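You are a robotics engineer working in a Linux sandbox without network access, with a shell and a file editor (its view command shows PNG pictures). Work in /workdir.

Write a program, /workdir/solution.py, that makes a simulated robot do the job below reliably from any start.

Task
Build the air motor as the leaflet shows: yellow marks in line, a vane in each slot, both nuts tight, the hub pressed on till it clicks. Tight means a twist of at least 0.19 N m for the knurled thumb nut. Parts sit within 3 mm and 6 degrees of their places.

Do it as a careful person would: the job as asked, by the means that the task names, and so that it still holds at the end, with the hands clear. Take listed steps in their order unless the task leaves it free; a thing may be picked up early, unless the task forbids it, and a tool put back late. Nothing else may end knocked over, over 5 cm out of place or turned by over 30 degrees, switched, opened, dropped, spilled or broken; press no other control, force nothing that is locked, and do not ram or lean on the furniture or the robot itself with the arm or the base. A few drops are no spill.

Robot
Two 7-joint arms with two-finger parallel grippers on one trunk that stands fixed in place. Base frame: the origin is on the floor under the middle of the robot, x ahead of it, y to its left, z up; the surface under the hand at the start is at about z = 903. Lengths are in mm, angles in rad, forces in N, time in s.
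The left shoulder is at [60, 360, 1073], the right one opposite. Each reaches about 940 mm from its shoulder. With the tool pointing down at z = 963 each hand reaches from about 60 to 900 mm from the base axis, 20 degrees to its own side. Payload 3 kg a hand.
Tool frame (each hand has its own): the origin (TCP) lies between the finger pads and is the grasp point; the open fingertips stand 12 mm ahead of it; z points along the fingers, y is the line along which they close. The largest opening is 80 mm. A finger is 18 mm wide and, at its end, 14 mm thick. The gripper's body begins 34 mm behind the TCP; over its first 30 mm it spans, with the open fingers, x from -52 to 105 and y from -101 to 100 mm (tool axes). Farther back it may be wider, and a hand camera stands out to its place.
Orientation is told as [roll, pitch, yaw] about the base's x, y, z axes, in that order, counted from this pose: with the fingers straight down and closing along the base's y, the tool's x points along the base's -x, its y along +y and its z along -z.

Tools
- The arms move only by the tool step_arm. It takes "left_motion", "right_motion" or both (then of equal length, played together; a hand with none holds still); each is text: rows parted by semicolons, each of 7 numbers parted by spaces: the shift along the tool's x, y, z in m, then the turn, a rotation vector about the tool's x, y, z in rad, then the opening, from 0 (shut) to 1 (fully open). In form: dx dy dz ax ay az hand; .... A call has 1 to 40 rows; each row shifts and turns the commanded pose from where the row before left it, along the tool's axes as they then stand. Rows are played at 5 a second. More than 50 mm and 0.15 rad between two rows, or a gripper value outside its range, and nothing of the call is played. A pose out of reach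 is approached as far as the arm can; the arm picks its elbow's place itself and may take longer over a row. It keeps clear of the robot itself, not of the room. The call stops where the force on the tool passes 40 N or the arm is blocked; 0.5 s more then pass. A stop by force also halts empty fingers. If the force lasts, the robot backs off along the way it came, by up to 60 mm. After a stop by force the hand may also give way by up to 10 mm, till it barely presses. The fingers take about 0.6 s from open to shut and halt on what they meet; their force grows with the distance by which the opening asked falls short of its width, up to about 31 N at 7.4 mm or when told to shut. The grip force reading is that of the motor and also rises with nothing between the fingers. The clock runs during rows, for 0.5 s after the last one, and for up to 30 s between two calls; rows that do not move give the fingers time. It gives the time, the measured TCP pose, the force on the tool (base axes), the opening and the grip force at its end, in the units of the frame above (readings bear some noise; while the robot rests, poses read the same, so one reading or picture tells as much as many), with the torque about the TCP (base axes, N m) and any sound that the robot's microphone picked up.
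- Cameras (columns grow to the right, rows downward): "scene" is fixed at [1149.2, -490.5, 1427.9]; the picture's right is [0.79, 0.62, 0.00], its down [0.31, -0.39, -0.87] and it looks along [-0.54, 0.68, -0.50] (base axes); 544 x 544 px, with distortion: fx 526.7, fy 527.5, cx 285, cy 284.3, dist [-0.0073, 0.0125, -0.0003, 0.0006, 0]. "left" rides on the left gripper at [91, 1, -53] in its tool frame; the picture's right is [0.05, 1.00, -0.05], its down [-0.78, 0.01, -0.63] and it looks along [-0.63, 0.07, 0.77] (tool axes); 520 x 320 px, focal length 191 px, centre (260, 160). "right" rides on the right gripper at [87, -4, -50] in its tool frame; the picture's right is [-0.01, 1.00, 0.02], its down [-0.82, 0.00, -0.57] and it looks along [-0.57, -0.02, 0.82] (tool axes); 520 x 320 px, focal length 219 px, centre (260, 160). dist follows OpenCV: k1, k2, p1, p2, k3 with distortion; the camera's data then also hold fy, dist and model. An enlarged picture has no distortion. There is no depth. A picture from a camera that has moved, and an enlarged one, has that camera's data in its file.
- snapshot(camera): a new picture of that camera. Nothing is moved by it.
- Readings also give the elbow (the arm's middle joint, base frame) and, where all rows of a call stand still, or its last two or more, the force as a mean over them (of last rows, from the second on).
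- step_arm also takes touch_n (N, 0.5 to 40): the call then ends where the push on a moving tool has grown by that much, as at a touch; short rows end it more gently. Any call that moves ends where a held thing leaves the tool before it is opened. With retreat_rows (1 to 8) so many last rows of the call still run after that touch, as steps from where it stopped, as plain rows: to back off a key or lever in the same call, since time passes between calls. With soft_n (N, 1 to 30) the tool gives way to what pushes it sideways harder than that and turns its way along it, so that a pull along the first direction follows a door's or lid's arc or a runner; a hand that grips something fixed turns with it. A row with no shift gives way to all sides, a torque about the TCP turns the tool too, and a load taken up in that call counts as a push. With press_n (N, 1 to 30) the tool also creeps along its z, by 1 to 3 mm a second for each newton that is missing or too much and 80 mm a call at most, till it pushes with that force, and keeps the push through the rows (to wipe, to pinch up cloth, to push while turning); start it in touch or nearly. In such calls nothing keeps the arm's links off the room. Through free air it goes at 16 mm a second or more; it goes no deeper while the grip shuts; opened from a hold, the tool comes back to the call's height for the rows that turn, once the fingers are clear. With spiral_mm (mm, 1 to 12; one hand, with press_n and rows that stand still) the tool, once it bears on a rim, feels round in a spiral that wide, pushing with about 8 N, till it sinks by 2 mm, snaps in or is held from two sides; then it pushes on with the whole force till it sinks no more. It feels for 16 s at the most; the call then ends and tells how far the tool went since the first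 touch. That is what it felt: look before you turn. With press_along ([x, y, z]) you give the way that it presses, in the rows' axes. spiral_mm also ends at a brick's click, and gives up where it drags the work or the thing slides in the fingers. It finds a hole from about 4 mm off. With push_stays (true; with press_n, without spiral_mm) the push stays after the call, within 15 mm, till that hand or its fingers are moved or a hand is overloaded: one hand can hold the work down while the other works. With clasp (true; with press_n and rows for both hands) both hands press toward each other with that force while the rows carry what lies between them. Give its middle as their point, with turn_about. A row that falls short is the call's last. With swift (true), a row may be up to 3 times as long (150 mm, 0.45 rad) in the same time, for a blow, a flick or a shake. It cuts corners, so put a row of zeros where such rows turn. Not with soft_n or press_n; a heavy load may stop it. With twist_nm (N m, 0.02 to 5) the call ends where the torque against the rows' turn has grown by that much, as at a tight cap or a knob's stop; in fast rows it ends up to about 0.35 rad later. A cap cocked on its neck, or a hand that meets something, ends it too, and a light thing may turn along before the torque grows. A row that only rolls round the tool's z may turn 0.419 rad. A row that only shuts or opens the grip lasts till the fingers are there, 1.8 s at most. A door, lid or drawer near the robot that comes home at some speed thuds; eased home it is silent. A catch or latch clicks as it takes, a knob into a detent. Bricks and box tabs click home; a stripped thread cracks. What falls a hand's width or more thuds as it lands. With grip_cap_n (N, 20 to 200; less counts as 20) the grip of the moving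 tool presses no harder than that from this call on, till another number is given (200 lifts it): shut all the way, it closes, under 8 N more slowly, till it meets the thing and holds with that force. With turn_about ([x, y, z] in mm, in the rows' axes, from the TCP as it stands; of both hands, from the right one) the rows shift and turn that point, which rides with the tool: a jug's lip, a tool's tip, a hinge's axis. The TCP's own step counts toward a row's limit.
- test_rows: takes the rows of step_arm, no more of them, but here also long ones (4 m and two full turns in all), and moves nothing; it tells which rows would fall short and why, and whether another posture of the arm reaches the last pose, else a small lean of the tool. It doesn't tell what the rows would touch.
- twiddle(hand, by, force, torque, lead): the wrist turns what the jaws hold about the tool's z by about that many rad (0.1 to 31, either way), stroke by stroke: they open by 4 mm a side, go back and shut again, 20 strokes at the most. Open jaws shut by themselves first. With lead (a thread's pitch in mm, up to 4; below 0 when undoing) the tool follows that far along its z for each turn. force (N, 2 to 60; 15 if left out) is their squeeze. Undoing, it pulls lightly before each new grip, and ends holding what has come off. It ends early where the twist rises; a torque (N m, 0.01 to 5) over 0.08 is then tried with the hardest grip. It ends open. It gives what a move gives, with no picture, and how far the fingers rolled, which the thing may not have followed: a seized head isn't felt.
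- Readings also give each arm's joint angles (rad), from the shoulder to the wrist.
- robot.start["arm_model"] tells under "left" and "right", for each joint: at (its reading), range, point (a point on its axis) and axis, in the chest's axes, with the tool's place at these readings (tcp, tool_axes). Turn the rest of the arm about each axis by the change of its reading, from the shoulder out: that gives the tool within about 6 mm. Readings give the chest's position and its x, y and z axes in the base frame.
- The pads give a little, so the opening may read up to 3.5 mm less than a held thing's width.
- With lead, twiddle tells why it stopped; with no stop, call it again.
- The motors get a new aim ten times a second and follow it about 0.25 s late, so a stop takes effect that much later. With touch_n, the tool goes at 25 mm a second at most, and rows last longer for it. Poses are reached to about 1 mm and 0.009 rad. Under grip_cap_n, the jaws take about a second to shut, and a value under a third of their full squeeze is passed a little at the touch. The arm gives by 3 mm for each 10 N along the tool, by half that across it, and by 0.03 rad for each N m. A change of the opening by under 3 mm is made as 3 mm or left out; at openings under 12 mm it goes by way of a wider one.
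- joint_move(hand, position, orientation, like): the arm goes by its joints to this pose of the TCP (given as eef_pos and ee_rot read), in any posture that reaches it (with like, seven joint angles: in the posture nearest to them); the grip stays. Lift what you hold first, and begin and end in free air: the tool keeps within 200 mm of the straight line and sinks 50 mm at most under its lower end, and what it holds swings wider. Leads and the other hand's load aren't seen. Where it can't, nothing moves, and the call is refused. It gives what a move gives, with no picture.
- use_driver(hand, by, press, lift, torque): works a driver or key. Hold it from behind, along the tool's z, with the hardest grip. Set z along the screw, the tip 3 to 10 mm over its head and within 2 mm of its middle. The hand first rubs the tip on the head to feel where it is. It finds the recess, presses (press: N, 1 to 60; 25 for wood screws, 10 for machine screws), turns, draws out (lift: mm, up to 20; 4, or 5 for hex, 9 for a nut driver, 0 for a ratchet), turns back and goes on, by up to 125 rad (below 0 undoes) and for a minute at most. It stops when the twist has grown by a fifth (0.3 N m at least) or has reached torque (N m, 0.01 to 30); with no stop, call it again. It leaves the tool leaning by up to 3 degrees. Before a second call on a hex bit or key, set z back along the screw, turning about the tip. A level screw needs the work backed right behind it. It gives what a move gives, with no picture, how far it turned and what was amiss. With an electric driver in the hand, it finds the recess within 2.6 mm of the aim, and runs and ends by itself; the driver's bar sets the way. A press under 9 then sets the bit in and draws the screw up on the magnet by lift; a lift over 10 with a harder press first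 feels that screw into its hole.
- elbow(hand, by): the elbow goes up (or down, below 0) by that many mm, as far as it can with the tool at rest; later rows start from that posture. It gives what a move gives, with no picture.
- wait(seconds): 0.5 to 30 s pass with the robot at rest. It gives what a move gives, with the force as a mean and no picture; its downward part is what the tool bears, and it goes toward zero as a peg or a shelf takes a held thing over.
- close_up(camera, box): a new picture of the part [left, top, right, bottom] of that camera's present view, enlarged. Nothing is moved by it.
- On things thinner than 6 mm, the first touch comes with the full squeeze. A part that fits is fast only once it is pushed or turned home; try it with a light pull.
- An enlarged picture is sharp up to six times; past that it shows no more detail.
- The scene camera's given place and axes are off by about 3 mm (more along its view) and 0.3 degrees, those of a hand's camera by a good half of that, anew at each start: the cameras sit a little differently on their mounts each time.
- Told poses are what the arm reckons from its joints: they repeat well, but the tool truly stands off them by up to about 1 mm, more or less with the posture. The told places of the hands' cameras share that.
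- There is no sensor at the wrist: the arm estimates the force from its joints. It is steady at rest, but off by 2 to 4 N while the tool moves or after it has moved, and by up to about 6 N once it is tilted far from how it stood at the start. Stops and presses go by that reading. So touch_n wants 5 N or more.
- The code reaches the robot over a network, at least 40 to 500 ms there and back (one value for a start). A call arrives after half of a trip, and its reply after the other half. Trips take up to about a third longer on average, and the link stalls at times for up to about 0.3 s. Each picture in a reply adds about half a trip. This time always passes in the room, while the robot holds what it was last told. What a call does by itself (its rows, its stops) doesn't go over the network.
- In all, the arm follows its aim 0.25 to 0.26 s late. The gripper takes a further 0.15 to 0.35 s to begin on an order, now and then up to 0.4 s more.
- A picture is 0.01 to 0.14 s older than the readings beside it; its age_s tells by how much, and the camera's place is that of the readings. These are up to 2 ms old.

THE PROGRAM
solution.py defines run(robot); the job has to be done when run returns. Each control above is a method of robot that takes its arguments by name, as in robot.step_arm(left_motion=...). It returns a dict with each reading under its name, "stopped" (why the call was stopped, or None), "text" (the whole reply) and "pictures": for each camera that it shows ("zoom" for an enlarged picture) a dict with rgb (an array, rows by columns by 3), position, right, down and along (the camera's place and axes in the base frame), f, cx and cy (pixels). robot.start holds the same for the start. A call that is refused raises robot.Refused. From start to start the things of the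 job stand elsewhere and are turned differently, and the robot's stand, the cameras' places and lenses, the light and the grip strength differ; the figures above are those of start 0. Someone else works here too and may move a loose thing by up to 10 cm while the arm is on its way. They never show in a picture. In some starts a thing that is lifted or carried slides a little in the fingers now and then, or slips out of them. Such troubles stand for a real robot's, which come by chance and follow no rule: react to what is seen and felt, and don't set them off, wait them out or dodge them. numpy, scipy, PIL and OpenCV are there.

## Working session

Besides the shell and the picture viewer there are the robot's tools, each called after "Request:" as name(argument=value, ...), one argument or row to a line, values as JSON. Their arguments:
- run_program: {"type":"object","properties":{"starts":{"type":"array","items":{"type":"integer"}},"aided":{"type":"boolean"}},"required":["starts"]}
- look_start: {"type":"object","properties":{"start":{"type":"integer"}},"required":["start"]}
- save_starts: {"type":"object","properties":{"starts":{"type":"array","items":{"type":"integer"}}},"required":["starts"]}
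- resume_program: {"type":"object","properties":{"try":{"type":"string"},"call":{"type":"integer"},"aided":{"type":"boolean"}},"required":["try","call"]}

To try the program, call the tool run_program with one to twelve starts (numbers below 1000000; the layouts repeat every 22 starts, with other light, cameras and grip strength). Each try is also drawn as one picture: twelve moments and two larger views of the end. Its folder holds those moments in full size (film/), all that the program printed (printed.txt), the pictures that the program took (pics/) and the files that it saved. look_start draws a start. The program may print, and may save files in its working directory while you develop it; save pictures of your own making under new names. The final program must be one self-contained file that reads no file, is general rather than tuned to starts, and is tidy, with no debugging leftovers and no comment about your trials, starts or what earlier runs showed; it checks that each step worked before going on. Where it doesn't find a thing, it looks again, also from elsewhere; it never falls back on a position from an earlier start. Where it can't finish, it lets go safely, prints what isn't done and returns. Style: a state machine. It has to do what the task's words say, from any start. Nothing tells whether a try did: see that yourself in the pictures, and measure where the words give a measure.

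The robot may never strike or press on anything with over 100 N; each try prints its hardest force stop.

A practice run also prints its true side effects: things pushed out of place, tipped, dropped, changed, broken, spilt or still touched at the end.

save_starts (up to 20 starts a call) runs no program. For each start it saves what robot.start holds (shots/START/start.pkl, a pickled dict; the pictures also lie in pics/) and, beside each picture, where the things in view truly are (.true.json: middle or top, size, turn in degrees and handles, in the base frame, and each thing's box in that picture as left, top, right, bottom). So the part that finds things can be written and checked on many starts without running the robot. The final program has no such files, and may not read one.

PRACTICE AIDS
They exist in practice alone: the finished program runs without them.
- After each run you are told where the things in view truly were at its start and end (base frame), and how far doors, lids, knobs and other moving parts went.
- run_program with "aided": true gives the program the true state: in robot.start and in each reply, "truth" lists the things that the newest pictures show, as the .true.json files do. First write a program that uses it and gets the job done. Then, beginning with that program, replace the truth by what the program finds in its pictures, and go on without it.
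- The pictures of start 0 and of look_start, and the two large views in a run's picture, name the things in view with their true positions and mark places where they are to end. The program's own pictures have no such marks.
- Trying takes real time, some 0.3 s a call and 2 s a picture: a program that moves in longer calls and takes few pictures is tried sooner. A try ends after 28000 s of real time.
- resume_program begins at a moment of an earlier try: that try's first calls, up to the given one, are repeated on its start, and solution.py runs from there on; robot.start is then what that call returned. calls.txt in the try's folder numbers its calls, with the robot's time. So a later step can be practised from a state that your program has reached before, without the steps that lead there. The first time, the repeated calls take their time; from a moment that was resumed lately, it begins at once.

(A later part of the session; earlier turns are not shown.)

View /workdir/runs/040_start2350/film.png

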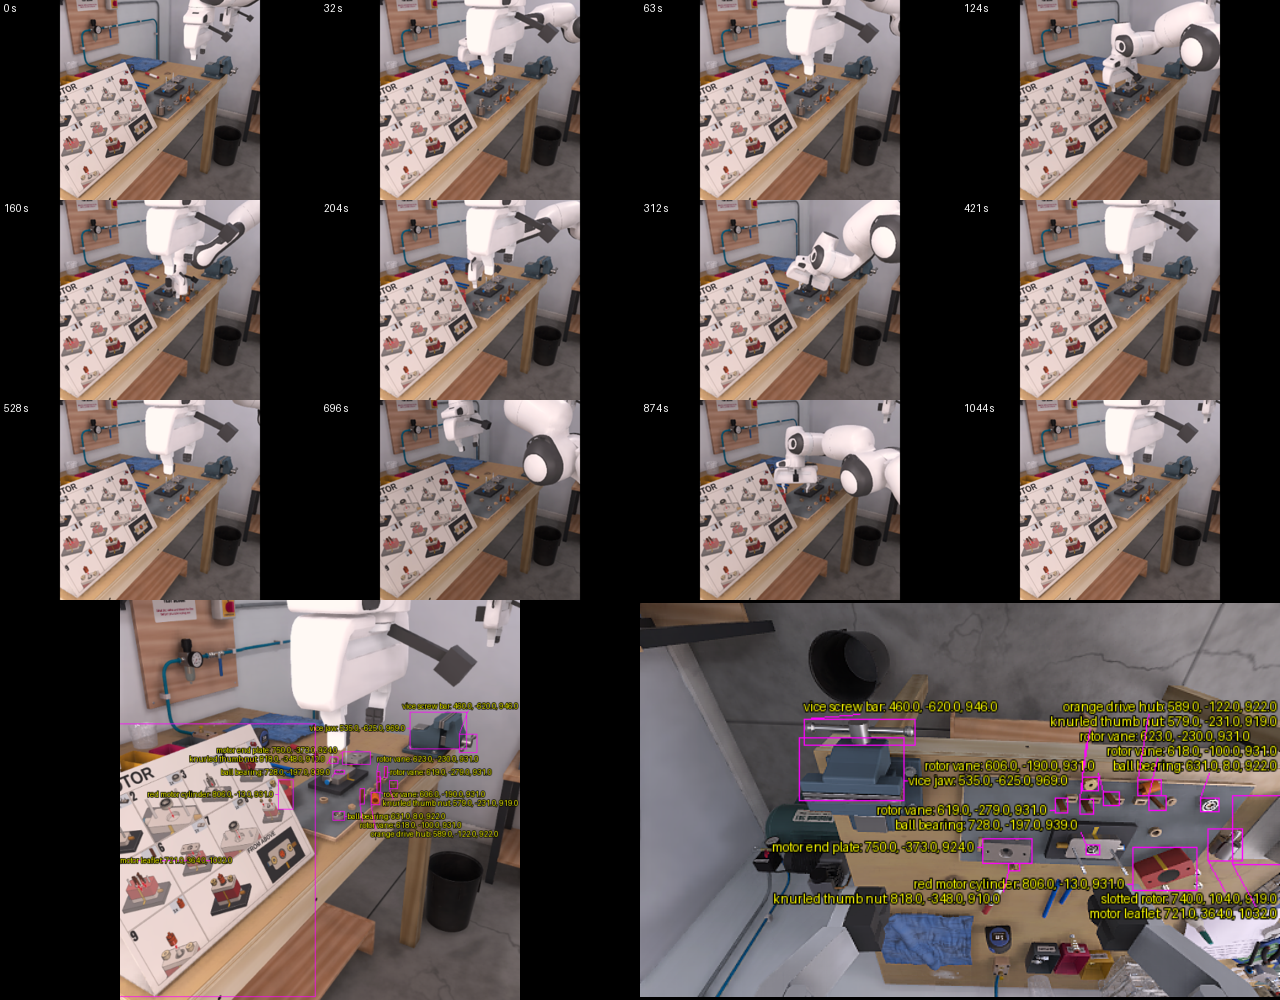

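```bash
cd /workdir && ls runs/040_start2350 && ls runs/040_start2350/pics | wc -l && ls runs/040_start2350/film && cat src/f_plan.py
```

```text
calls.txt
film
film.png
pics
printed.txt
solution.py
518
00_0s.png
01_32s.png
02_63s.png
03_124s.png
04_160s.png
05_204s.png
06_312s.png
07_421s.png
08_528s.png
09_696s.png
10_874s.png
11_1044s.png


# ---------------------------------------------------------------- planning


@dataclass
class Hold:
    """A way to take a part."""
    side: np.ndarray  # the turn that brings the closing line onto the part's y
    width: float
    points: list  # where the pads may meet the part, the better places first
    depths: tuple  # how far down the pads that may be, the better ones first
    play: float  # by how much one pad may sit higher on the part, and the other lower
    cost: float = 0.0
    widest_lean: float = np.pi
    skews: tuple = (0, 15, 30, 45)  # by how many degrees the hand may be turned off the hold as it closes


AS_IT_IS, CROSSWISE, BACKWARD = turn(), turn(z=np.pi / 2), turn(z=np.pi)
ENDWISE = turn(x=np.pi / 2), turn(x=-np.pi / 2)
HOLDS = {
    "bearing": [Hold(AS_IT_IS, 27.8, [(0, 0, 5.9)], (9.2, 10.0), 2.0),
                Hold(AS_IT_IS, 27.8, [(2.5, 0, 6.5), (-2.5, 0, 6.5)], (10.0,), 1.0, 0.4)],
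    "rotor": [Hold(AS_IT_IS, 12.0, [(0, 0, 63), (0, 0, 69)], (3.0,), 2.0),
              Hold(AS_IT_IS, 39.8, [(0, 0, z) for z in (29, 38, 21, 14)], (4.0, 7.0, 10.0), 4.5, 2.0)],
    "cylinder": [hold for half in (AS_IT_IS, BACKWARD) for hold in (
        Hold(half, 56.0, [(0, 0, 35.7)], (5.0, 8.0), 2.0),
        Hold(half, 56.0, [(0, 0, 31)], (4.0,), 6.0, 0.5),
        Hold(half, 56.0, [(0, 0, 20)], (8.0,), 8.0, 2.0),
        Hold(half @ ENDWISE[0], 39.7, [(0, 10, 20), (0, -10, 20)], (8.0,), 6.0, 2.0),
        Hold(half @ CROSSWISE, 32.0, [(36.2, 2.3, 32), (-36.2, 2.3, 32)], (2.0,), 4.5, 2.5, np.radians(31), (0,)),
        Hold(half @ CROSSWISE, 33.0, [(35.6, 2.3, 39.7), (-35.6, 2.3, 39.7)], (1.0,), 4.5, 3.0, np.radians(55), (0,)))],
    "vane": [Hold(AS_IT_IS, 3.9, [(3.5, 0, 35), (-3.5, 0, 35)], (7.0, 9.0), 1.0, skews=(0, 15)),
             Hold(CROSSWISE, 12.3, [(0, y, 32) for y in (0, 4, -4)], (7.0, 10.5), 2.0, 2.0, skews=(0,)),
             Hold(AS_IT_IS, 3.9, [(0, 0, 19.3)], (8.0,), 1.0, 3.0),
             Hold(CROSSWISE, 12.3, [(0, y, 19.3) for y in (0, 2, -2)], (10.5,), 2.0, 3.0),
             Hold(ENDWISE[0], 38.6, [(0, y, 19.3) for y in (0, 2, -2)], (8.0, 10.5), 2.0, 3.0, skews=(0, 15, 30))],
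    "plate": [Hold(AS_IT_IS, 56.0, [(x, 0, 7.5) for x in (0, 12, -12)], (6.0, 8.5), 4.0)],
    "nut": [Hold(AS_IT_IS, 23.2, [(0, 0, 10.5)], (4.0, 6.5, 8.5), 3.5),
            Hold(AS_IT_IS, 23.2, [(0, 0, 14.5), (4, 0, 11), (-4, 0, 11), (0, 0, 6.5)], (6.5, 9.5), 3.5, 1.0),
            *(Hold(CROSSWISE @ side, 15.7, [(0, 0, 7.8)], (7.0, 10.5), 2.0, 2.0, 0) for side in ENDWISE)],
    "hub": [Hold(AS_IT_IS, 21.9, [(0, 0, z) for z in (15, 20, 8)], (4.0, 6.5, 8.5, 10.0), 4.5),
            *(Hold(CROSSWISE @ side, 29.75, [(0, y, 14.9) for y in (0, 4, -4)], (4.0, 7.0, 10.0), 6.0, 2.0, 0) for side in ENDWISE)],
}
ROUND = ("bearing", "rotor", "nut", "hub")
LEANS = np.radians(np.arange(-180, 180, 7.5))
ROLLS = np.radians([0, 4, -4, 8, -8, 12, -12, 16, -16, 22, -22])
STEEPEST_LEAN, STEEPEST_ROLL = np.radians(76), np.radians(25)
HOVER, ALOFT = 35.0, 1290.0


@dataclass
class Grip:
    """The tool's pose in the part's frame."""
    pose: np.ndarray
    width: float
    depth: float
    steepest_roll: float
    skew: float
    opening: int
    cost: float

    @property
    def release(self):
        return max(round(self.width) + 7, 13)


@dataclass
class Goals:
    """Poses in which a part may be let go, their costs, and the height from which it is lowered to them."""
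    poses: np.ndarray
    costs: np.ndarray
    rise: float
    on_motor: bool = False
    steepest: float = STEEPEST_LEAN


@dataclass
class Reach:
    """One way for an arm to take up a pose."""
    cost: float
    index: int = 0
    pose: np.ndarray = None
    joints: np.ndarray = None


@dataclass
class Plan:
    cost: float
    arm: Arm
    grip: Grip
    pick: Reach
    likeness: np.ndarray  # the turn of the part about its own axis for which grip and goals are given
    goals: Goals
    offers: int = 0


@lru_cache(maxsize=None)
def grips_of(kind, shape, size):
    grips = []
    for hold in HOLDS[kind]:
        width, leans = hold.width * size, LEANS[np.abs(LEANS) <= hold.widest_lean]
        for (i, point), (k, depth), lean in itertools.product(enumerate(hold.points), enumerate(hold.depths), leans):
            pose = shift(*np.array(point) * size) @ hold.side @ turn(y=lean) @ DOWN @ shift(z=-depth)
            skin = carry(inverse(pose), shape.skin)
            behind = skin[skin[:, 2] < -30]
            if not len(behind) or all(block.distance(behind).min() > 3 for block in PALM.blocks):
                for skew in np.radians(hold.skews):
                    span = min(1.1 * (width + 22 * np.sin(skew)) / np.cos(skew), 2 * shape.reach)
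                    if span < WIDEST - 7:
                        grips.append(Grip(pose, width, depth, 2 * hold.play / hold.width, skew, min(round(span) + 11, WIDEST),
                                          hold.cost + 0.15 * ((i + 1) // 2) + 0.2 * k + 12 * skew))
    return grips


def likenesses(kind, pose):
    """The poses that a hand cannot tell from this one."""
    if kind in ROUND and np.sin(tilt_of(pose)) > 0.1:
        pose = pose @ turn(z=yaw_of(pose[2, :3]))
    return pose @ spins(36 if kind in ROUND else 1 if kind == "cylinder" else 2)


def slant_cost(poses, steepest=STEEPEST_LEAN):
    lean = np.pi - tilt_of(poses)
    fair = (lean < steepest) & (np.abs(poses[..., 2, 1]) < np.sin(STEEPEST_ROLL))
    return np.where(fair, 0.5 * lean + 2 * lean ** 2, np.inf)


class Site:
    """Rates poses of the tool near one place by their clearance and by how easily an arm reaches them."""

    # What it costs when a part of the hand has less than this room to the side and below; whether clutter counts.
    CLEARANCES = [("wrist", 10, 2, np.inf, True), ("palm", 2, 0.5, np.inf, True), ("fingers", 0.9, -1.5, np.inf, False),
                  ("fingers", 4, -25, np.inf, True), ("fingers", 0.9, -SMUDGE, 5.0, True), ("fingers", 2.5, -SMUDGE, 1.5, True),
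                  ("wrist", 16, 8, 4.0, True), ("palm", 4, 2, 4.0, True), ("fingers", 0.9, 0, 4.0, False),
                  ("fingers", 2, 0, 0.6, False), ("fingers", 4.5, 0, 0.3, False),
                  ("palm", 8, 5, 0.4, True), ("palm", 16, 10, 0.15, True), ("wrist", 35, 20, 0.3, True)]
    SPANS = {"fingers": 130, "palm": 260, "wrist": 400}
    FOREARM = np.array(list(itertools.product((-45, 0, 45), (0,), np.linspace(0, 0.6, 5))))

    def __init__(self, bench, centre, without=None):
        self.tests = [(part, Relief(bench, centre, self.SPANS[part], side, without, cluttered), below, cost)
                      for part, side, below, cost, cluttered in self.CLEARANCES]
        self.for_forearm = Relief(bench, centre, 600, 45.0, without)

    def crowding(self, poses, opening, steepest=STEEPEST_LEAN):
        costs = slant_cost(poses, steepest)
        shapes = {"fingers": fingers(opening), "palm": PALM, "wrist": WRIST}
        for part, relief, below, cost in self.tests:
            free = np.isfinite(costs)
            costs[free] += np.where(relief.headroom(poses[free], shapes[part].skin) < below, cost, 0)
        return costs

    def rate(self, arm, poses, costs, rise):
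        """The costs with the arm's effort added, to reach each pose and rise mm higher; and its postures up there."""
        wrists = poses[:, :3, 3] - 210 * poses[:, :3, 2]
        costs = np.where(np.linalg.norm(wrists - arm.chain.shoulder, axis=1) < 815, costs, np.inf)
        chosen = np.argsort(costs)[:min(np.isfinite(costs).sum(), 150)]
        efforts, postures = np.full(len(poses), np.inf), np.zeros((len(poses), 7))
        if len(chosen):
            joints, reached = arm.chain.postures(np.vstack([raised(poses[chosen], rise), poses[chosen]]))
            headroom = self.for_forearm.headroom(arm.chain.forearms(joints), self.FOREARM)
            reached &= headroom > 48
            effort = arm.chain.strain(joints) + 0.02 * np.abs(joints - arm.joints).sum(1) + 0.4 * np.maximum(65 - headroom, 0)
            efforts[chosen], postures[chosen] = np.where(reached, effort, np.inf).reshape(2, -1).max(0), joints[:len(chosen)]
        return costs + efforts, postures

    def best_reach(self, arm, poses, costs, rise):
        costs, postures = self.rate(arm, poses, costs, rise)
        best = costs.argmin()
        return Reach(costs[best], best, poses[best], postures[best])


class Planner:
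    """Finds an arm and a grip to take one thing somewhere."""

    def __init__(self, bench, arms, thing):
        self.bench, self.arms, self.thing = bench, arms, thing
        self.grips, self.site = grips_of(thing.kind, thing.shape, bench.size), Site(bench, thing.middle, thing)
        ends = [thing.pose] + [upended(thing)] * (thing.kind in REVERSIBLE and bool(tilt_of(thing.pose) > 1))
        self.likenesses, self.picks = np.vstack([likenesses(thing.kind, pose) for pose in ends]), {}
        self.least_costs = [(slant_cost(poses) + costs).min() for poses, costs in map(self.rolled, self.grips)]

    def rolled(self, grip):
        """The tool's poses for a grip, also those in which it is rolled a little off it, and what that costs."""
        rolls, skews = ROLLS[np.abs(ROLLS) <= grip.steepest_roll], {grip.skew, -grip.skew}
        pads = self.likenesses[:, None, None] @ grip.pose @ shift(z=grip.depth)
        poses = np.array([[turn(z=skew)] for skew in skews]) @ pads @ [turn(x=roll) for roll in rolls]
        poses[..., 3] = pads[..., 3]
        return poses.reshape(-1, 4, 4) @ shift(z=-grip.depth), np.tile(5 * np.abs(rolls), len(pads) * len(skews))

    def pick(self, index):
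        """Each arm's best reach to take the thing with one of the grips. Its index is that of the likeness."""
        if index not in self.picks:
            poses, costs = self.rolled(self.grips[index])
            costs = costs + self.site.crowding(poses, self.grips[index].opening)
            self.picks[index] = [self.site.best_reach(arm, poses, costs, HOVER) for arm in self.arms]
            for reach in self.picks[index]:
                reach.index //= len(poses) // len(self.likenesses)
        return self.picks[index]

    def plan(self, goals):
        """The best plan that takes the thing to one of the goals, or None."""
        places = goals.poses @ np.array([grip.pose for grip in self.grips])[:, None]
        bounds = (slant_cost(places, goals.steepest) + goals.costs).min(1)
        bounds += [grip.cost + cost for grip, cost in zip(self.grips, self.least_costs)]
        site, best, limit = Site(self.bench, goals.poses[0, :3, 3], self.thing), None, np.inf
        for index in np.argsort(bounds):
            if bounds[index] >= limit:
                break
            grip = self.grips[index]
            for arm, pick in zip(self.arms, self.pick(index)):
                if np.isinf(pick.cost):
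                    continue
                costs = site.crowding(places[index], grip.release, goals.steepest) + goals.costs
                cost = grip.cost + pick.cost + site.best_reach(arm, places[index], costs, goals.rise).cost
                if cost < (best.cost if best else np.inf):
                    best = Plan(cost, arm, grip, pick, inverse(self.thing.pose) @ self.likenesses[pick.index], goals)
                    limit = min(cost, bounds[index] + 1)
        return best

    def plan_or_relay(self, goals, reluctance):
        """As plan; but where that is awkward or impossible, a plan that first sets the thing down in a better way."""
        bench, arms, thing, direct = self.bench, self.arms, self.thing, self.plan(goals)
        if direct and direct.cost < reluctance + 2:
            return direct
        sequel = Planner(bench, arms, Thing(thing.kind, thing.shape, raised(goals.poses[0], 10))).plan(goals)
        for attitude in attitudes_of(thing.kind, tilt_of(thing.pose)):
            relays = [self.plan(places) for places in resting_places(bench, arms, thing, attitude, sequel)]
            if any(relays):
                relay = min(filter(None, relays), key=lambda plan: plan.cost)
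                rest = sequel.cost - sequel.pick.cost if sequel else np.inf
                return direct if direct and direct.cost < relay.cost + reluctance + rest else relay
        return direct


def free_spots(bench, arms, thing, attitude):
    """Places on the board with room for a thing and in easy reach, the best first."""
    spots = Area(bench.board, bench.board_half).spots(6)
    taken = np.vstack([bench.clutter, *(other.skin for other in bench.things if other is not thing)])
    room = np.minimum(cKDTree(taken[:, :2]).query(spots[:, :2])[0], -bench.beyond_board(spots))
    stretch = np.min([np.linalg.norm((spots - arm.chain.shoulder)[:, :2], axis=1) for arm in arms], axis=0)
    relief, places = Relief(bench, bench.board[:3, 3], 400, 6.0, thing), np.array([shift(*spot) for spot in spots])
    skin = carry(resting(thing.shape, attitude, np.zeros(3)), thing.shape.skin[::3])
    fitting = np.mean([relief.headroom(places @ spin, skin) > -1 for spin in spins(24)[:12]], axis=0)
    merits = np.minimum(room, thing.shape.reach + 20) * np.clip((850 - stretch) / 250, 0, 1) * np.sqrt(fitting)
    return spots[peaks(spots, merits, 45, 4)]


def resting_places(bench, arms, thing, attitude, sequel=None):
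    """The goals at which a thing can be set down on the board in a given attitude, and be taken again.

    A lying thing is taken again to right it, an upright one as the sequel plans.
    """
    axes = {"nut": [(0, 1)], "hub": [(0, 1)], "cylinder": [(0, 1), (1, 0)], "plate": [(0, 1)], "bearing": [(0, 1)]}
    tips = [np.zeros(2), *(np.radians(tip) * np.array(axis) for axis in axes.get(thing.kind, ()) for tip in (10, -10, 20, -20))]
    turns = [(spin @ attitude @ half @ turn(*tip), thing.shape.reach / 6 * length(tip))
             for spin in spins(24) for half in spins(1 + (thing.kind in ROUND and attitude[2, 2] < 0.9)) for tip in tips]
    retakes = np.array([turn(z=yaw_of(pose[:3, 2])) @ turn(y=tilt_of(attitude) / 2) @ DOWN for pose, _ in turns])
    bench = copy(bench)
    bench.smudges = apart_from([thing], bench.smudges)
    for spot in free_spots(bench, arms, thing, attitude):
        poses = np.array([resting(thing.shape, pose, spot) for pose, _ in turns])
        costs = np.array([cost for _, cost in turns])
        for margin, cost in (4, np.inf), (14, 1.5):
            cramped = Relief(bench, spot, 130, margin, thing).headroom(poses, thing.shape.skin) < -1
            costs[cramped | cramped[::len(tips)].repeat(len(tips))] += cost
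        if abs(attitude[2, 2]) < 0.8:
            site, tools = Site(bench, spot, thing), shift(*spot + 18 * UP) @ retakes
            costs = np.min([site.rate(arm, tools, costs + site.crowding(tools, 40), HOVER)[0] for arm in arms], axis=0)
        elif sequel:
            site, tools = Site(bench, spot, thing), poses[::len(tips)] @ sequel.grip.pose
            efforts = site.rate(sequel.arm, tools, site.crowding(tools, sequel.grip.opening), HOVER)[0].clip(0, 4)
            costs += efforts.min() if thing.kind in ROUND else efforts.repeat(len(tips))
        yield Goals(poses, costs, 20)


def plan_delivery(bench, arm, thing, held, opening, goals):
    """The best reach that brings a thing, held as it is, to one of the goals or a little above, and its rise."""
    site, ways = Site(bench, goals.poses[0, :3, 3], thing), []
    for extra in (0, 2, 5, 10):
        tools = raised(goals.poses, extra) @ inverse(held)
        costs = site.crowding(tools, opening, goals.steepest + 0.1) + goals.costs + 0.3 * extra
        ways.append((site.best_reach(arm, tools, costs, goals.rise - extra), goals.rise - extra))
    return min(ways, key=lambda way: way[0].cost)


def sweep(arm, goal, joints):
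    """The poses and postures that the arm passes as its joints go evenly to those of a goal."""
    count = int(max(np.abs(joints - arm.joints).max() / 0.12, length((goal - arm.pose)[:3, 3]) / 28)) + 2
    shares = np.linspace(0, 1, count)
    postures = arm.joints + shares[:, None] * (joints - arm.joints)
    path = arm.chain.forward(postures)[0]
    slips = np.array([np.r_[(true - told)[:3, 3], turn_between(told, true)]
                      for told, true in ((path[0], arm.aim), (path[-1], goal))])
    slips = np.c_[1 - shares, shares] @ slips
    return np.array([shift(*slip[:3]) @ turned(pose, slip[3:]) for pose, slip in zip(path, slips)]), postures


def travel(bench, arm, goal, joints, load=None):
    """Take the tool to a pose, along the sweep of the joints but over low things and round tall ones."""
    plain, postures = sweep(arm, goal, joints)
    bulk = np.vstack([fingers(round(arm.width)).skin[::3], fingers(round(arm.opening)).skin[::3], PALM.skin, WRIST.skin])
    if load:
        bulk = np.vstack([bulk, carry(inverse(arm.pose), load.skin)])
    parts, whole = (Relief(bench, bench.base.middle, 900, 20.0, load, cluttered) for cluttered in (False, True))
    lengthwise = bench.base.pose[:3, 0]
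    inward = np.clip((bench.base.middle - plain[:, :3, 3]) @ lengthwise / 150, -1, 1)[:, None] * lengthwise
    routes = []
    for sidesteps in itertools.product((0, 40, 80, 120), repeat=2):
        path = plain.copy()
        path[:, :3, 3] += np.linspace(*sidesteps, len(path))[:, None] * inward
        legs = [[placed(plain[k], point) for point in np.linspace(plain[k, :3, 3], path[k, :3, 3], 4)] for k in (0, -1)]
        room = whole.headroom(path, bulk)
        room[[0, -1]] = np.minimum(room[[0, -1]], [parts.headroom(np.array(leg), bulk).min() for leg in legs])
        heights = path[:, 2, 3] + np.maximum(14 - room, 0)
        heights = np.max([heights, np.r_[heights[1:], 0], np.r_[0, heights[:-1]]], axis=0)
        path[:, 2, 3] = np.minimum(np.maximum.accumulate(heights), np.maximum.accumulate(heights[::-1])[::-1])
        climbs = (path - plain)[:, 2, 3]
        routes.append((climbs.max() + climbs[0] + climbs[-1] + 0.7 * sum(sidesteps), path))
    path = min(routes, key=lambda route: route[0])[1]
    for _ in range(12):
        postures, reached = arm.chain.solve(path, postures, rounds=12)
        if reached.all():
            break
        path[~reached, :2, 3] += 6 * unit(arm.chain.shoulder[:2] - path[~reached, :2, 3])
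    corners = [raised(plain[k], (path[k] - plain[k])[2, 3]) for k in (0, -1)]
    out, back = ([corner] if gap(corner, path[k]) > 30 else [] for corner, k in zip(corners, (0, -1)))
    arm.go(*out, *path, *back, goal)


def plan_look(bench, arms, at_hand, thing, point, distance, earlier):
    """An arm and a reach that have a point of a thing in plain sight, from another side than the earlier views."""
    turns = np.vstack([spins(24) @ DOWN @ turn(y=pitch) for pitch in np.radians([0, 15, -15, 30, -30, 45, -45])])
    sights = np.array([stretch * np.array([aside, -0.25, 1]) for stretch in (1, 1.5, 2.2) for aside in (0, -0.5, 0.5)])
    site, ways = Site(bench, point), []
    for arm in arms:
        poses = np.vstack([shift(*point) @ turns @ shift(*-sight) for sight in carry(arm.mount, distance * sights)])
        eyes = (poses @ arm.mount)[:, :3, 3]
        rays = unit(eyes - point)
        costs = site.crowding(raised(poses, -30), WIDEST) + 2 * (sights[:, 2] - 1).repeat(len(turns))
        costs += 0.3 * (arm is not at_hand) + 3 * np.abs(rays[:, 2] - 0.86)
        for view in earlier:
            costs += 8 * np.maximum(rays @ unit(view.eye - point) - 0.72, 0)
        for (shape, pose), margin in itertools.product(bench.others(thing), (2, 7)):
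            costs += 0.4 * shape.hides(carry(inverse(pose), eyes), carry(inverse(pose), point + 1.5 * margin * UP), margin)
        ways.append((arm, site.best_reach(arm, poses, costs, 0)))
    return min(ways, key=lambda way: way[1].cost)
```

```bash
cd /workdir && cat src/h_states.py
```

```text
# ---------------------------------------------------------------- the job


class State(Enum):
    RISE = auto()
    FIND_BASE = auto()
    SURVEY = auto()
    INSPECT = auto()
    PLAN = auto()
    TURN_ROTOR = auto()
    GRASP = auto()
    CARRY = auto()
    SET_DOWN = auto()
    INSERT = auto()
    PRESS = auto()
    TIGHTEN = auto()
    CHECK = auto()
    RECOVER = auto()
    WITHDRAW = auto()
    END = auto()


# How often a state may be entered for one part before the job is given up.
PATIENCE = {state: 8 for state in State} | {State.INSPECT: 36, State.PLAN: 16, State.GRASP: 12, State.CARRY: 12,
                                            State.PRESS: 7, State.WITHDRAW: 3}


@dataclass
class Step:
    """One part of the leaflet. Heights are nominal ones above the board."""
    name: str
    kind: str
    seat: float
    entry: float  # the part is brought in above this height
    short: tuple  # how far above its seat it may be let go, the better ones first
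    leeway: float  # how much higher still it may stop and yet have entered
    straddle: int  # the opening with which the fingertips press on it
    support: float  # how well pictures have to bear it out in its seat
    finish: State = None


STEPS = [
    Step("lower bearing", "bearing", DECK - POCKET_DEPTH, DECK, (4.8, 6.5, 8), 2.5, 16, 0.55, State.PRESS),
    Step("rotor", "rotor", ROTOR_FOOT, DECK, (0,), 1.5, 0, 0.4),
    Step("cylinder", "cylinder", DECK, SHAFT_TOP, (0, 5, 10), 3.0, 40, 0.45),
    *(Step(f"vane {k}", "vane", DECK, SHAFT_TOP, (10, 13, 18), 5.0, 0, 0.2) for k in (1, 2, 3, 4)),
    Step("end plate", "plate", CYLINDER_TOP, SHAFT_TOP, (0, 4), 3.0, 30, 0.55),
    Step("upper bearing", "bearing", PLATE_TOP - POCKET_DEPTH, SHAFT_TOP, (4.8, 8), 18.0, 17, 0.55, State.PRESS),
    *(Step(f"nut {k}", "nut", PLATE_TOP, SHAFT_TOP, (0,), 10.5, 0, 0.22, State.TIGHTEN) for k in (1, 2)),
    Step("hub", "hub", SHAFT_TOP - HUB_BORE, SHAFT_TOP, (0,), 9.0, 0, 0.3, State.PRESS),
]
CRAMPED = 0.15  # the cost from which a slot is turned to a better place before its vane goes in
COCKED = 0.15  # the tilt from which a part jams in its seat, and is taken out again
START_FORCE, PRESS_FORCE = 22, 33
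NUT_TORQUE, FREE_TORQUE, NUT_TURNS = 0.195, 0.06, 7.5
CREEP, KNURL = 0.2, 0.52  # the angle of a stroke's slow end, and that after which the nut's outline repeats


class Assembly:
    """The state machine: each state is a method that returns the next state."""

    def __init__(self, robot):
        self.robot = robot
        self.arms = [Arm(robot, name) for name in ("left", "right")]
        self.arm, self.out = self.arms[0], list(self.arms)
        self.todo = list(STEPS)
        self.state, self.retry, self.visits = State.RISE, State.RISE, Counter()
        self.bench = self.area = self.thing = self.way = self.held = self.goal = None
        self.finished, self.missed, self.doubt = False, False, 1.0

    def run(self):
        while self.state is not State.END:
            leaving = self.state is State.WITHDRAW
            self.visits[self.state] += 1
            if self.visits[self.state] > PATIENCE[self.state]:
                self.state = State.END if leaving else State.WITHDRAW
                continue
            try:
                self.state = getattr(self, self.state.name.lower())()
            except (Setback, self.robot.Refused) as setback:
                print(f"Setback in {self.state.name}: {setback}")
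                self.state = State.WITHDRAW if leaving else State.RECOVER
        print("Not done: " + ", ".join(step.name for step in self.todo) if self.todo else "The air motor is built.")

    @property
    def step(self):
        return self.todo[0]

    # ------------------------------------------------------------ moves that several states share

    def use(self, arm):
        """Work with this arm from now on, with the other one out of the way."""
        for other in self.out:
            if other is not arm:
                self.park(other)
        self.arm, self.out = arm, [arm]
        return arm

    def park(self, arm):
        pose = shift(400, 450 * arm.side, ALOFT) @ DOWN
        travel(self.bench, arm, pose, arm.chain.postures([pose])[0][0])

    def overlook(self, eye):
        """Bring the camera of the nearer arm as close as can be to a place high above the bench."""
        arm = self.use(self.arms[int(eye[1, 3] < 0)])
        tool = eye @ CROSSWISE @ DOWN @ turn(y=0.2) @ shift(*-arm.mount[:3, 3])
        inward = unit(arm.chain.shoulder - tool[:3, 3]) * [1, 1, 0]
        poses = [shift(*back * inward) @ tool for back in range(0, 400, 20)]
        joints, reached = arm.chain.postures(poses)
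        arm.opening = WIDEST
        travel(self.bench, arm, poses[reached.argmax()], joints[reached.argmax()])
        return arm

    def look(self, point, span, distance=155.0, count=2):
        """Close views of a point from several sides, as far as a camera can be brought there."""
        views, arms = [], self.arms
        for _ in range(count):
            arm, reach = plan_look(self.bench, arms, self.arm, self.thing, point, distance, views)
            if np.isfinite(reach.cost):
                self.use(arm).opening = WIDEST
                travel(self.bench, arm, reach.pose, reach.joints)
                views.append(arm.close_view(point, span))
                arms = [arm]
        return views

    def hover_over(self, pose, depth, opening):
        """Bring a hand, as upright as can be, over a place on the motor; return its pose at the place itself.

        Fingertips that lean meet the place with their lower edge.
        """
        leans = np.radians([0, 2, -2, 4, -4, 8, -8, 12, -12, 16, -16])
        edges = TIP_EDGE * np.clip(leans / leans[3], -1, 1) * (depth == FINGERTIP)
        tools = np.vstack([pose @ spins(36) @ DOWN @ turn(y=lean) @ shift(edge, 0, -depth) for lean, edge in zip(leans, edges)])
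        site = Site(self.bench, pose[:3, 3], self.thing)
        costs = site.crowding(raised(tools, 3), opening) + 3 * np.abs(leans).repeat(36)
        arm, reach = min(((arm, site.best_reach(arm, tools, costs + 0.2 * (arm is not self.arm), HOVER))
                          for arm in self.arms), key=lambda way: way[1].cost)
        if np.isinf(reach.cost):
            raise Setback("no hand can be brought over the part")
        self.use(arm).opening = opening
        travel(self.bench, arm, raised(reach.pose, HOVER), reach.joints)
        return shift(*carry(self.sight_motor(), pose[:3, 3]) - pose[:3, 3]) @ reach.pose

    def stroke(self, tool):
        """How far back and how far on, clockwise, the hand is free to turn about the upright line through its TCP."""
        arm, angles = self.arm, lattice((5.0,), 0.1)
        poses = np.array([turned(tool, -angle * UP) for angle in angles])
        free = arm.chain.solve(poses, arm.joints + angles * np.eye(7)[6])[1]
        free &= np.isfinite(Site(self.bench, tool[:3, 3], self.thing).crowding(raised(poses, 3), 16))
        barred = angles[~free, 0]
        back = barred[barred < 0].max(initial=-4.5) + 0.1
        return back, min(barred[barred > 0].min(initial=4.5) - 0.1, back + 4.4)

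    def let_go(self):
        self.held = None
        self.arm.set_opening(self.way.grip.release)
        self.arm.lift(HOVER + 10)

    def lay_down(self, tool):
        """Lower the held part till it stands, and leave it there."""
        self.arm.feel_down(tool)
        self.thing.pose = self.arm.pose @ self.held
        self.thing.pose = settled(self.bench, self.thing)
        self.let_go()

    def put_back(self):
        self.thing.pose = self.arm.pose @ self.held
        travel(self.bench, self.arm, raised(self.way.pick.pose, 2 * HOVER), self.way.pick.joints, self.thing)
        self.lay_down(self.way.pick.pose)

    def count_as_fitted(self, pose, doubt=1.0):
        """Take the part to be on the seat nearest to a pose, till the check says otherwise."""
        seat = self.nearest_seat(pose)
        self.thing.pose = min(likenesses(self.step.kind, seat), key=lambda likeness: gap(likeness, pose))
        self.bench.leads.remove(self.thing)
        self.bench.built.append(self.thing)
        self.finished, self.doubt, self.retry = not self.step.finish, doubt, State.CHECK

    def count_as_dropped(self, pose):
        """Have the part looked for under a pose, and first of all in its seat if that is there."""
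        if level_gap(self.nearest_seat(pose), pose) < 30:
            self.count_as_fitted(pose)
        else:
            self.thing.merit, back = 0.0, (self.way.pick.pose - pose)[:3, 3] * [1, 1, 0]
            self.search(pose[:3, 3] + min(length(back), 50) * unit(back))

    def search(self, point=None):
        """Have the next survey cover the surroundings of a point, or else the whole bench."""
        bench, self.retry = self.bench, State.SURVEY
        if point is None:
            self.area = Area(bench.board @ shift(0, 24), (340, 205))
        else:
            self.area = Area(placed(bench.board, (*point[:2], bench.board_top)), (165, 145))
        return State.SURVEY

    # ------------------------------------------------------------ measurements that several states share

    def gripping(self):
        grip = self.way.grip
        return 0.5 * grip.width - 0.5 < self.arm.width < grip.opening - 6

    def measure_held(self, *guesses):
        """See how the part sits between the fingers."""
        if not self.gripping():
            raise Setback("the part is not between the fingers")
        arm, thing, depth = self.arm, self.thing, self.way.grip.depth
        shape, others, guesses = thing.shape, self.bench.others(thing), [*guesses, self.held]
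        views = [arm.close_view(carry(arm.pose @ self.held, shape.middle), 2.2 * shape.reach + 15)]
        poses = [arm.pose @ shift(z=depth) @ turn(y=swing) @ shift(z=-depth) @ guess
                 for guess in guesses for swing in np.radians(np.arange(-36, 37, 4))]
        slid = hunts(shape, poses, views, lattice((7, 0, 9), 1.2) @ arm.pose[:3, :3].T, 1.0, others)
        fits = []
        for k, pose in enumerate([*arm.pose @ guesses, *slid[:8]], 1):
            fits.append(fit(shape, pose, views, (1.0, 0.4, 0.5, 0.04, 0.05, 0.02), others, axes=arm.pose))
            if k > len(guesses) and max(entry.support for entry in fits) > 0.65:
                break
        found = fits[np.argmax([entry.support + 0.15 * (k < len(guesses)) for k, entry in enumerate(fits)])]
        in_sight = len(views[0].outline(shape, arm.pose @ self.held, 1.0, others)[0])
        if found.support < 0.4 * min(in_sight / FEWEST_POINTS, 1):
            raise Setback("the part sits badly between the fingers")
        thing.pose, self.held = found.pose, inverse(arm.pose) @ found.pose

    def sight_motor(self, views=None):
        """Make the motor, which may have been pushed aside, fit the views or a picture from here; return the change."""
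        bench = self.bench
        top = [thing for thing in bench.built if thing.kind in ("base", "cylinder", "plate") and thing is not self.thing][-1]
        views = views or [self.arm.close_view(top.middle, 120)]
        spread, others = (0.6, 0.6, 0.2 * len(views) ** 2, 0, 0, 0.004), bench.others(top)
        found = fit(top.shape, top.pose, views, spread, others)
        if found.support < 0.6:
            poses = twisted(top.shape, top.pose, lattice((0, 0, 0.1), 0.016))
            pushed = [fit(top.shape, pose, views, spread, others)
                      for pose in hunts(top.shape, poses, views, lattice((15, 15, 0), 1.2), 1.0, others)[:3]]
            found = max(found, *pushed, key=lambda entry: entry.support + 0.15 * (entry is found))
        change = found.pose @ inverse(top.pose) if found.support > 0.5 else np.eye(4)
        bench.move_motor(change)
        return change

    def sight_rotor(self):
        """See how the slots stand now and which of them hold vanes; return the change of the rotor's pose."""
        bench = self.bench
        rotor = bench.fitted("rotor")[0]
        view = self.arm.close_view(bench.at(z=CYLINDER_TOP + 8)[:3, 3], 70)
        before, face = rotor.pose, ROTOR_FACE * bench.size * UP
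        self.sight_motor([view])
        others, poses = bench.others(rotor), twisted(rotor.shape, rotor.pose, lattice((0, 0, 0.78), 0.052))
        pose = hunt(rotor.shape, poses, [view], lattice((1.7, 1.7, 0), 0.8), 0.8, others)
        found = fit(rotor.shape, pose, [view], (0.7, 0.7, 0.2, 0.004, 0.004, 0.05), others)
        bench.move_motor(shift(*carry(found.pose, face) - carry(rotor.pose, face)))
        bench.spin_rotor(turn_between(rotor.pose, found.pose)[2])
        change = rotor.pose @ inverse(before)
        bench.spin_rotor(np.pi / 2 * slots_astray(bench, view))
        return change

    def seats(self):
        """The free places of the present part, each with a cost. Vanes have most room far from the mark."""
        bench, step = self.bench, self.step
        if step.kind == "vane":
            first = yaw_of(bench.fitted("rotor")[0].pose[:3, 0]) - yaw_of(bench.base.pose[:3, 0])
            seats = [(bench.at(z=step.seat) @ turn(z=angle) @ shift((VANE_RADIUS + np.sin(angle)) * bench.size),
                      1 - np.sin(angle)) for angle in first + np.arange(4) * np.pi / 2]
        else:
            seats = [(bench.at(x, 0, step.seat), 0) for x in ((-STUD_X, STUD_X) if step.kind == "nut" else (0,))]
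        return [(seat, cost) for seat, cost in seats
                if all(length((seat - thing.pose)[:3, 3]) > 10 for thing in bench.fitted(step.kind))]

    def nearest_seat(self, pose):
        return min((seat for seat, _ in self.seats()), key=lambda seat: level_gap(seat, pose))

    def goals(self):
        step = self.step
        ways = [(raised(pose, short), cost + 0.1 * (short - step.short[0]))
                for seat, cost in self.seats() if cost < CRAMPED
                for pose in likenesses(step.kind, seat) for short in step.short]
        poses, costs = map(np.array, zip(*ways))
        rise = (step.entry - step.seat) * self.bench.size - step.short[0] + 10
        return Goals(poses, costs, rise, True, np.radians(17) if step.kind in ("nut", "hub") else STEEPEST_LEAN)

    # ------------------------------------------------------------ the states

    def rise(self):
        """Lift both hands over the bench and see how their cameras sit."""
        for arm in self.arms:
            ahead = 540 - 20 * self.visits[State.RISE]
            arm.go(raised(arm.aim, max(ALOFT - arm.pose[2, 3], 0)), shift(ahead, 190 * arm.side, ALOFT) @ DOWN)
            arm.calibrate()
        return State.FIND_BASE

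    def find_base(self):
        """Find the motor's base and the kit's size, from another place at each attempt."""
        self.retry, self.out = State.FIND_BASE, list(self.arms)
        ahead, aside = ((520, 190), (620, 150), (560, 330), (440, 150))[(self.visits[State.FIND_BASE] - 1) % 4]
        for arm in self.arms:
            arm.go(raised(arm.aim, ALOFT - arm.pose[2, 3]), shift(ahead, aside * arm.side, ALOFT) @ DOWN)
        found = find_base([arm.wide_view() for arm in self.arms])
        if not found or found.support < 0.4:
            raise Setback("the motor's base is not in sight")
        self.bench, self.arm = Bench(found.pose, found.size), self.arms[int(found.pose[1, 3] < 0)]
        views = self.look(self.bench.at(z=40)[:3, 3], 160, 190, 3)
        base = self.bench.base
        poses = twisted(base.shape, base.pose, lattice((0, 0, 0.03), 0.015))
        pose = hunt(base.shape, poses, views, lattice((6, 6, 9), 1.5), 1.5)
        found = fit(base.shape, pose, views, (4, 4, 4, 0, 0, 0.05), widths=(2, 1, 0.5, 0.3, 0.2), size_spread=0.03)
        if found.support < 0.45:
            raise Setback("what seemed to be the motor's base is something else")
        self.bench = Bench(found.pose, found.size * self.bench.size)
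        return self.search()

    def survey(self):
        """Look over an area from a row of places, for the parts and for what stands in the way."""
        bench, centre, (wide, deep) = self.bench, self.area.centre, self.area.half
        tiles, cloud, first = [], [], bench.grey is None
        for k, x in enumerate(self.arm.side * spread_over(40 - wide, wide - 40, 125), self.visits[State.SURVEY]):
            arm = self.overlook(centre @ shift(x, -115 - 50 * (k % 2), 385))
            view = arm.wide_view()
            tiles += [arm.close_view(carry(centre, (x, y, 0)), 175) for y in spread_over(80 - deep, deep - 80, 135)]
            arm.go(shift(-35, -35 * np.sign(x or 1)) @ arm.aim)
            cloud.append(stereo(view, arm.wide_view()))
        if first:
            bench.grey = board_colour(bench, tiles)
        take_stock(bench, self.area, tiles, None if first else self.step.kind)
        map_clutter(bench, self.area, tiles, np.vstack(cloud))
        return State.INSPECT

    def inspect(self):
        """See from close by whether the likeliest find is the part, and how it lies."""
        bench, kind, self.retry = self.bench, self.step.kind, State.INSPECT
        looks = self.visits[State.INSPECT]
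        if not bench.likeliest(kind) or looks % 12 == 0:
            return self.search()
        self.thing = thing = min(bench.likeliest(kind), key=lambda lead: (lead.refusals, level_gap(lead.pose, self.area.centre)))
        views = self.look(thing.middle, 2 * thing.shape.reach + 35)
        finds = views and Finder(bench, kind, views, thing.middle, thing).find(
            Area(shift(*thing.middle), (10, 10)), 1, True, [thing.pose])
        merit = finds[0].merit if finds else 0.0
        if merit > max(SURE - 0.012 * looks, 0.5):
            thing.pose, thing.merit = finds[0].pose, 1.0
            bench.tall = apart_from([thing], bench.tall)
            return State.PLAN
        gone = merit < 0.42 and (thing.merit == 1 or thing.merit > 0.55 and not self.visits[State.SURVEY])
        thing.merit = (0.25 + merit) * min(merit, thing.merit)
        bench.duds.append(Thing(kind, thing.shape, thing.pose))
        return self.search(thing.middle) if gone else State.INSPECT

    def plan(self):
        """Choose arm and grip. If none takes the part straight to its seat, it is first set down in a better way."""
        bench, thing = self.bench, self.thing
        if level_gap(self.nearest_seat(thing.pose), thing.pose) < 2.5 and (tilt_of(thing.pose) < COCKED or thing.refusals > 2):
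            self.count_as_fitted(thing.pose)
            return self.step.finish or State.CHECK
        if min(cost for _, cost in self.seats()) > CRAMPED:
            return State.TURN_ROTOR
        self.way = Planner(bench, self.arms, thing).plan_or_relay(self.goals(), 3 + 5 * self.visits[State.SET_DOWN])
        if not self.way:
            thing.refusals += 1
            raise Setback("no hand can take the part")
        return State.GRASP

    def turn_rotor(self):
        """Turn the rotor by its shaft till an empty slot faces away from the mark."""
        bench, vane = self.bench, self.thing
        self.thing = bench.fitted("rotor")[0]
        slot = min(self.seats(), key=lambda entry: entry[1])[0]
        angle = wrapped(yaw_of(bench.base.pose[:3, 1]) - yaw_of(slot[:3, 0]))
        tool = self.hover_over(bench.at(z=SHAFT_TOP - 10), 0, 22)
        self.arm.feel_down(tool, pace=4)
        self.arm.twiddle(by=-angle, force=10)
        bench.spin_rotor(angle)
        self.arm.lift(HOVER + 10)
        self.sight_rotor()
        self.thing = vane
        return State.PLAN

    def grasp(self):
        """Take the part, if it still lies where it was seen."""
        bench, thing, way = self.bench, self.thing, self.way
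        arm = self.use(way.arm)
        arm.opening = way.grip.opening
        travel(bench, arm, raised(way.pick.pose, HOVER), way.pick.joints)
        view = arm.close_view(thing.middle, 2 * thing.shape.reach + 15)
        found = fit(thing.shape, thing.pose, [view], (0.5, 0.5, 0.15, 0.005, 0.005, 0.01), bench.others(thing))
        if found.support < 0.38:
            raise Setback("the part is not where it was")
        tool, thing.pose = found.pose @ inverse(thing.pose) @ way.pick.pose, found.pose
        if arm.feel_down(tool) < max(FINGERTIP - way.grip.depth + 2 * min(thing.refusals - 1, 1), 3):
            arm.set_opening(0)
        if not self.gripping():
            tips = [lattice((7, 7, 0), 1.1) + (0, side * (way.grip.opening / 2 + 7), FINGERTIP) for side in (-1, 1)]
            bench.smudges = np.vstack([bench.smudges, *carry(raised(arm.pose, SMUDGE + 1), tips)])
            thing.refusals += 1
            raise Setback("the fingers met something else or missed the part")
        self.held, bench.smudges = inverse(arm.pose) @ thing.pose, apart_from([thing], bench.smudges)
        arm.lift(HOVER)
        self.measure_held(*steps_between(self.held, inverse(way.likeness @ way.grip.pose), 10, 0.1))
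        return State.CARRY

    def carry(self):
        """Bring the part over its place or, if that cannot be done or has failed twice, over a free spot."""
        bench, arm, thing, way = self.bench, self.arm, self.thing, self.way
        way.offers += 1
        attitudes = attitudes_of(thing.kind, tilt_of(way.pick.pose @ self.held))
        spots = (goals for attitude in attitudes for goals in resting_places(bench, [arm], thing, attitude))
        for goals in itertools.chain([way.goals] * (way.offers < 3), spots):
            reach, rise = plan_delivery(bench, arm, thing, self.held @ way.likeness, way.grip.release, goals)
            if np.isfinite(reach.cost):
                self.goal, thing.pose = reach.pose @ self.held, arm.pose @ self.held
                travel(bench, arm, raised(reach.pose, rise), reach.joints, thing)
                self.measure_held()
                if gap(self.goal @ inverse(self.held), reach.pose) > 8:
                    return State.CARRY
                return State.INSERT if goals.on_motor else State.SET_DOWN
        self.put_back()
        return State.INSPECT

    def set_down(self):
        """Leave the part on a free spot, to take it anew."""
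        self.lay_down(raised(self.goal @ inverse(self.held), -0.5))
        return State.INSPECT

    def insert(self):
        """Line the part up by a last picture and lower it, feeling for the way in if it stops short."""
        arm, step, clicks = self.arm, self.step, self.arm.clicks
        change = self.sight_rotor() if step.kind == "vane" else self.sight_motor()
        goal, self.way.goals.poses = change @ self.goal, change @ self.way.goals.poses
        tool = goal @ inverse(self.held)
        arm.go(raised(tool, arm.aim[2, 3] - tool[2, 3] - 3), pace=3)
        left = arm.feel_down(tool)
        if left > step.leeway:
            arm.push_down(10, spiral_mm=3)
            left = arm.pose[2, 3] - tool[2, 3]
        if left > step.leeway and arm.feel_down(raised(arm.aim, -left)) > step.leeway:
            raise Setback("the part did not go in")
        self.count_as_fitted(goal, doubt=0.6)
        self.finished |= step.kind == "hub" and arm.clicks > clicks
        if step.finish is not State.PRESS:
            self.let_go()
        return step.finish or State.CHECK

    def press(self):
        """Press the part home: first in the grip, as far as that goes, and then with the fingertips."""
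        thing, clicks, in_grip = self.thing, sum(arm.clicks for arm in self.arms), self.held is not None
        if in_grip:
            tool = raised(self.arm.aim, (thing.pose - self.arm.aim @ self.held)[2, 3])
        else:
            tool = self.hover_over(raised(thing.pose, thing.shape.height), FINGERTIP, self.step.straddle)
            self.arm.feel_down(tool, pace=3)
        starting = in_grip and thing.kind == "bearing"
        force = START_FORCE if starting else min(PRESS_FORCE + 2 * self.visits[State.CHECK], 38)
        self.arm.bear_down(raised(tool, -28), force)
        if thing.kind == "hub":
            self.finished |= sum(arm.clicks for arm in self.arms) > clicks
        else:
            self.finished = self.arm.pose[2, 3] - tool[2, 3] < 3
        if in_grip:
            self.let_go()
        else:
            self.arm.lift(HOVER + 10)
        return State.PRESS if starting else State.CHECK

    def tighten(self):
        """Run the nut down its stud stroke by stroke, till it has twice been felt to withstand the full twist.

        How much twist the fingers keep up depends on where they lie on the knurl, so strokes end at varying angles.
        """
        nut, proofs = self.thing, 0
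        loose = round(2 * nut.shape.blocks[0].radius + 5.3)
        tool = self.hover_over(raised(nut.pose, nut.shape.height), 0, loose)
        arm = self.arm
        if arm.feel_down(tool) > 3:
            raise Setback("the fingers did not get round the nut")
        back, on = self.stroke(tool)
        if on - back < KNURL + CREEP:
            raise Setback("the hand has no room to turn the nut")
        angle = borne = phase = 0.0
        for _ in range(int(2 * np.pi * NUT_TURNS / (on - back - KNURL / 2)) + 25):
            phase = (phase + CREEP * (borne < NUT_TORQUE)) % KNURL
            running_down = borne < FREE_TORQUE
            start, end = back if running_down else on - phase - CREEP, on - phase
            arm.spin(start - angle)
            arm.opening, angle = 0, end
            arm.spin(end - start - CREEP, CREEP)
            if arm.width < loose / 2:
                raise Setback("the nut is not between the fingers")
            borne = arm.twist
            arm.set_opening(loose)
            borne -= arm.twist
            proofs += borne >= NUT_TORQUE and not running_down
            self.finished = proofs == 2
            if self.finished:
                break
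        arm.lift(HOVER + 10)
        return State.CHECK

    def check(self):
        """See that the part is in its place and all the way down."""
        bench, thing, step = self.bench, self.thing, self.step
        shape, top, again = thing.shape, thing.shape.height * UP, self.missed
        views = self.look(carry(thing.pose, top), 115, count=2 + again)
        self.sight_motor(views)
        seat, others = thing.pose, bench.others(thing)
        tilt = 0.25 if step is STEPS[0] and not self.finished else 0.02
        poses = twisted(shape, seat, lattice((tilt, tilt, 1.05 * (thing.kind in ("rotor", "hub"))), 0.08))
        pose = hunt(shape, poses, views, lattice((2, 2, 9), 1) + 9 * UP, 1.0, others)
        found = fit(shape, pose, views, (0.7, 0.7, 1, tilt, tilt, 0.05), others)
        face = carry(found.pose, shape.skin[shape.skin[:, 2] > shape.height - 0.5] * [0.8, 0.8, 1])
        missing = min(painted(bench, views, thing.kind, face) / 0.35, found.support / step.support) < self.doubt
        self.missed = missing and not again
        if self.missed:
            return State.CHECK
        if missing:
            bench.built.remove(thing)
            self.search(thing.middle)
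            raise Setback("the part is not in its place")
        if min(tilt, tilt_of(found.pose)) > COCKED and self.visits[State.CHECK] < 4:
            bench.built.remove(thing)
            bench.leads.append(thing)
            thing.pose, self.retry = found.pose, State.PLAN
            return State.PLAN
        proud = (carry(found.pose, top) - carry(seat, top))[2]
        if not self.finished or proud > (1.2 if self.visits[State.CHECK] < 3 else 3.0):
            return step.finish or State.PRESS
        if thing.kind == "rotor":
            thing.pose = turned(thing.pose, turn_between(thing.pose, found.pose) * UP)
        self.todo.pop(0)
        self.visits.clear()
        return State.INSPECT if self.todo else State.WITHDRAW

    def recover(self):
        """Get the hand clear. A held part is offered once more, or put back; one that slipped out is looked for."""
        arm = self.arm
        arm.set_opening(arm.opening)
        if self.held is not None and not self.gripping():
            last_held, self.held = arm.pose @ self.held, None
            if self.retry is not State.CHECK:
                self.count_as_dropped(last_held)
        if arm.opening == 0 and self.way and (self.held is None or self.retry is State.CHECK):
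            self.held = None
            arm.set_opening(min(arm.width + 10, WIDEST))
        arm.move(raised(arm.aim, np.clip(ALOFT - arm.pose[2, 3], 0, HOVER)), pace=7)
        if self.held is not None:
            if self.way.offers < 4:
                self.way.goals.rise += 8
                return State.CARRY
            self.put_back()
        return self.retry

    def withdraw(self):
        """Let go of whatever is held and take the hands away."""
        if self.held is not None and self.visits[State.WITHDRAW] == 1:
            self.put_back()
        elif self.held is not None:
            self.lay_down(raised(self.arm.aim, self.bench.table_top - self.arm.aim[2, 3]))
        for arm in self.out if self.bench else ():
            self.park(arm)
        return State.END


def run(robot):
    Assembly(robot).run()
```

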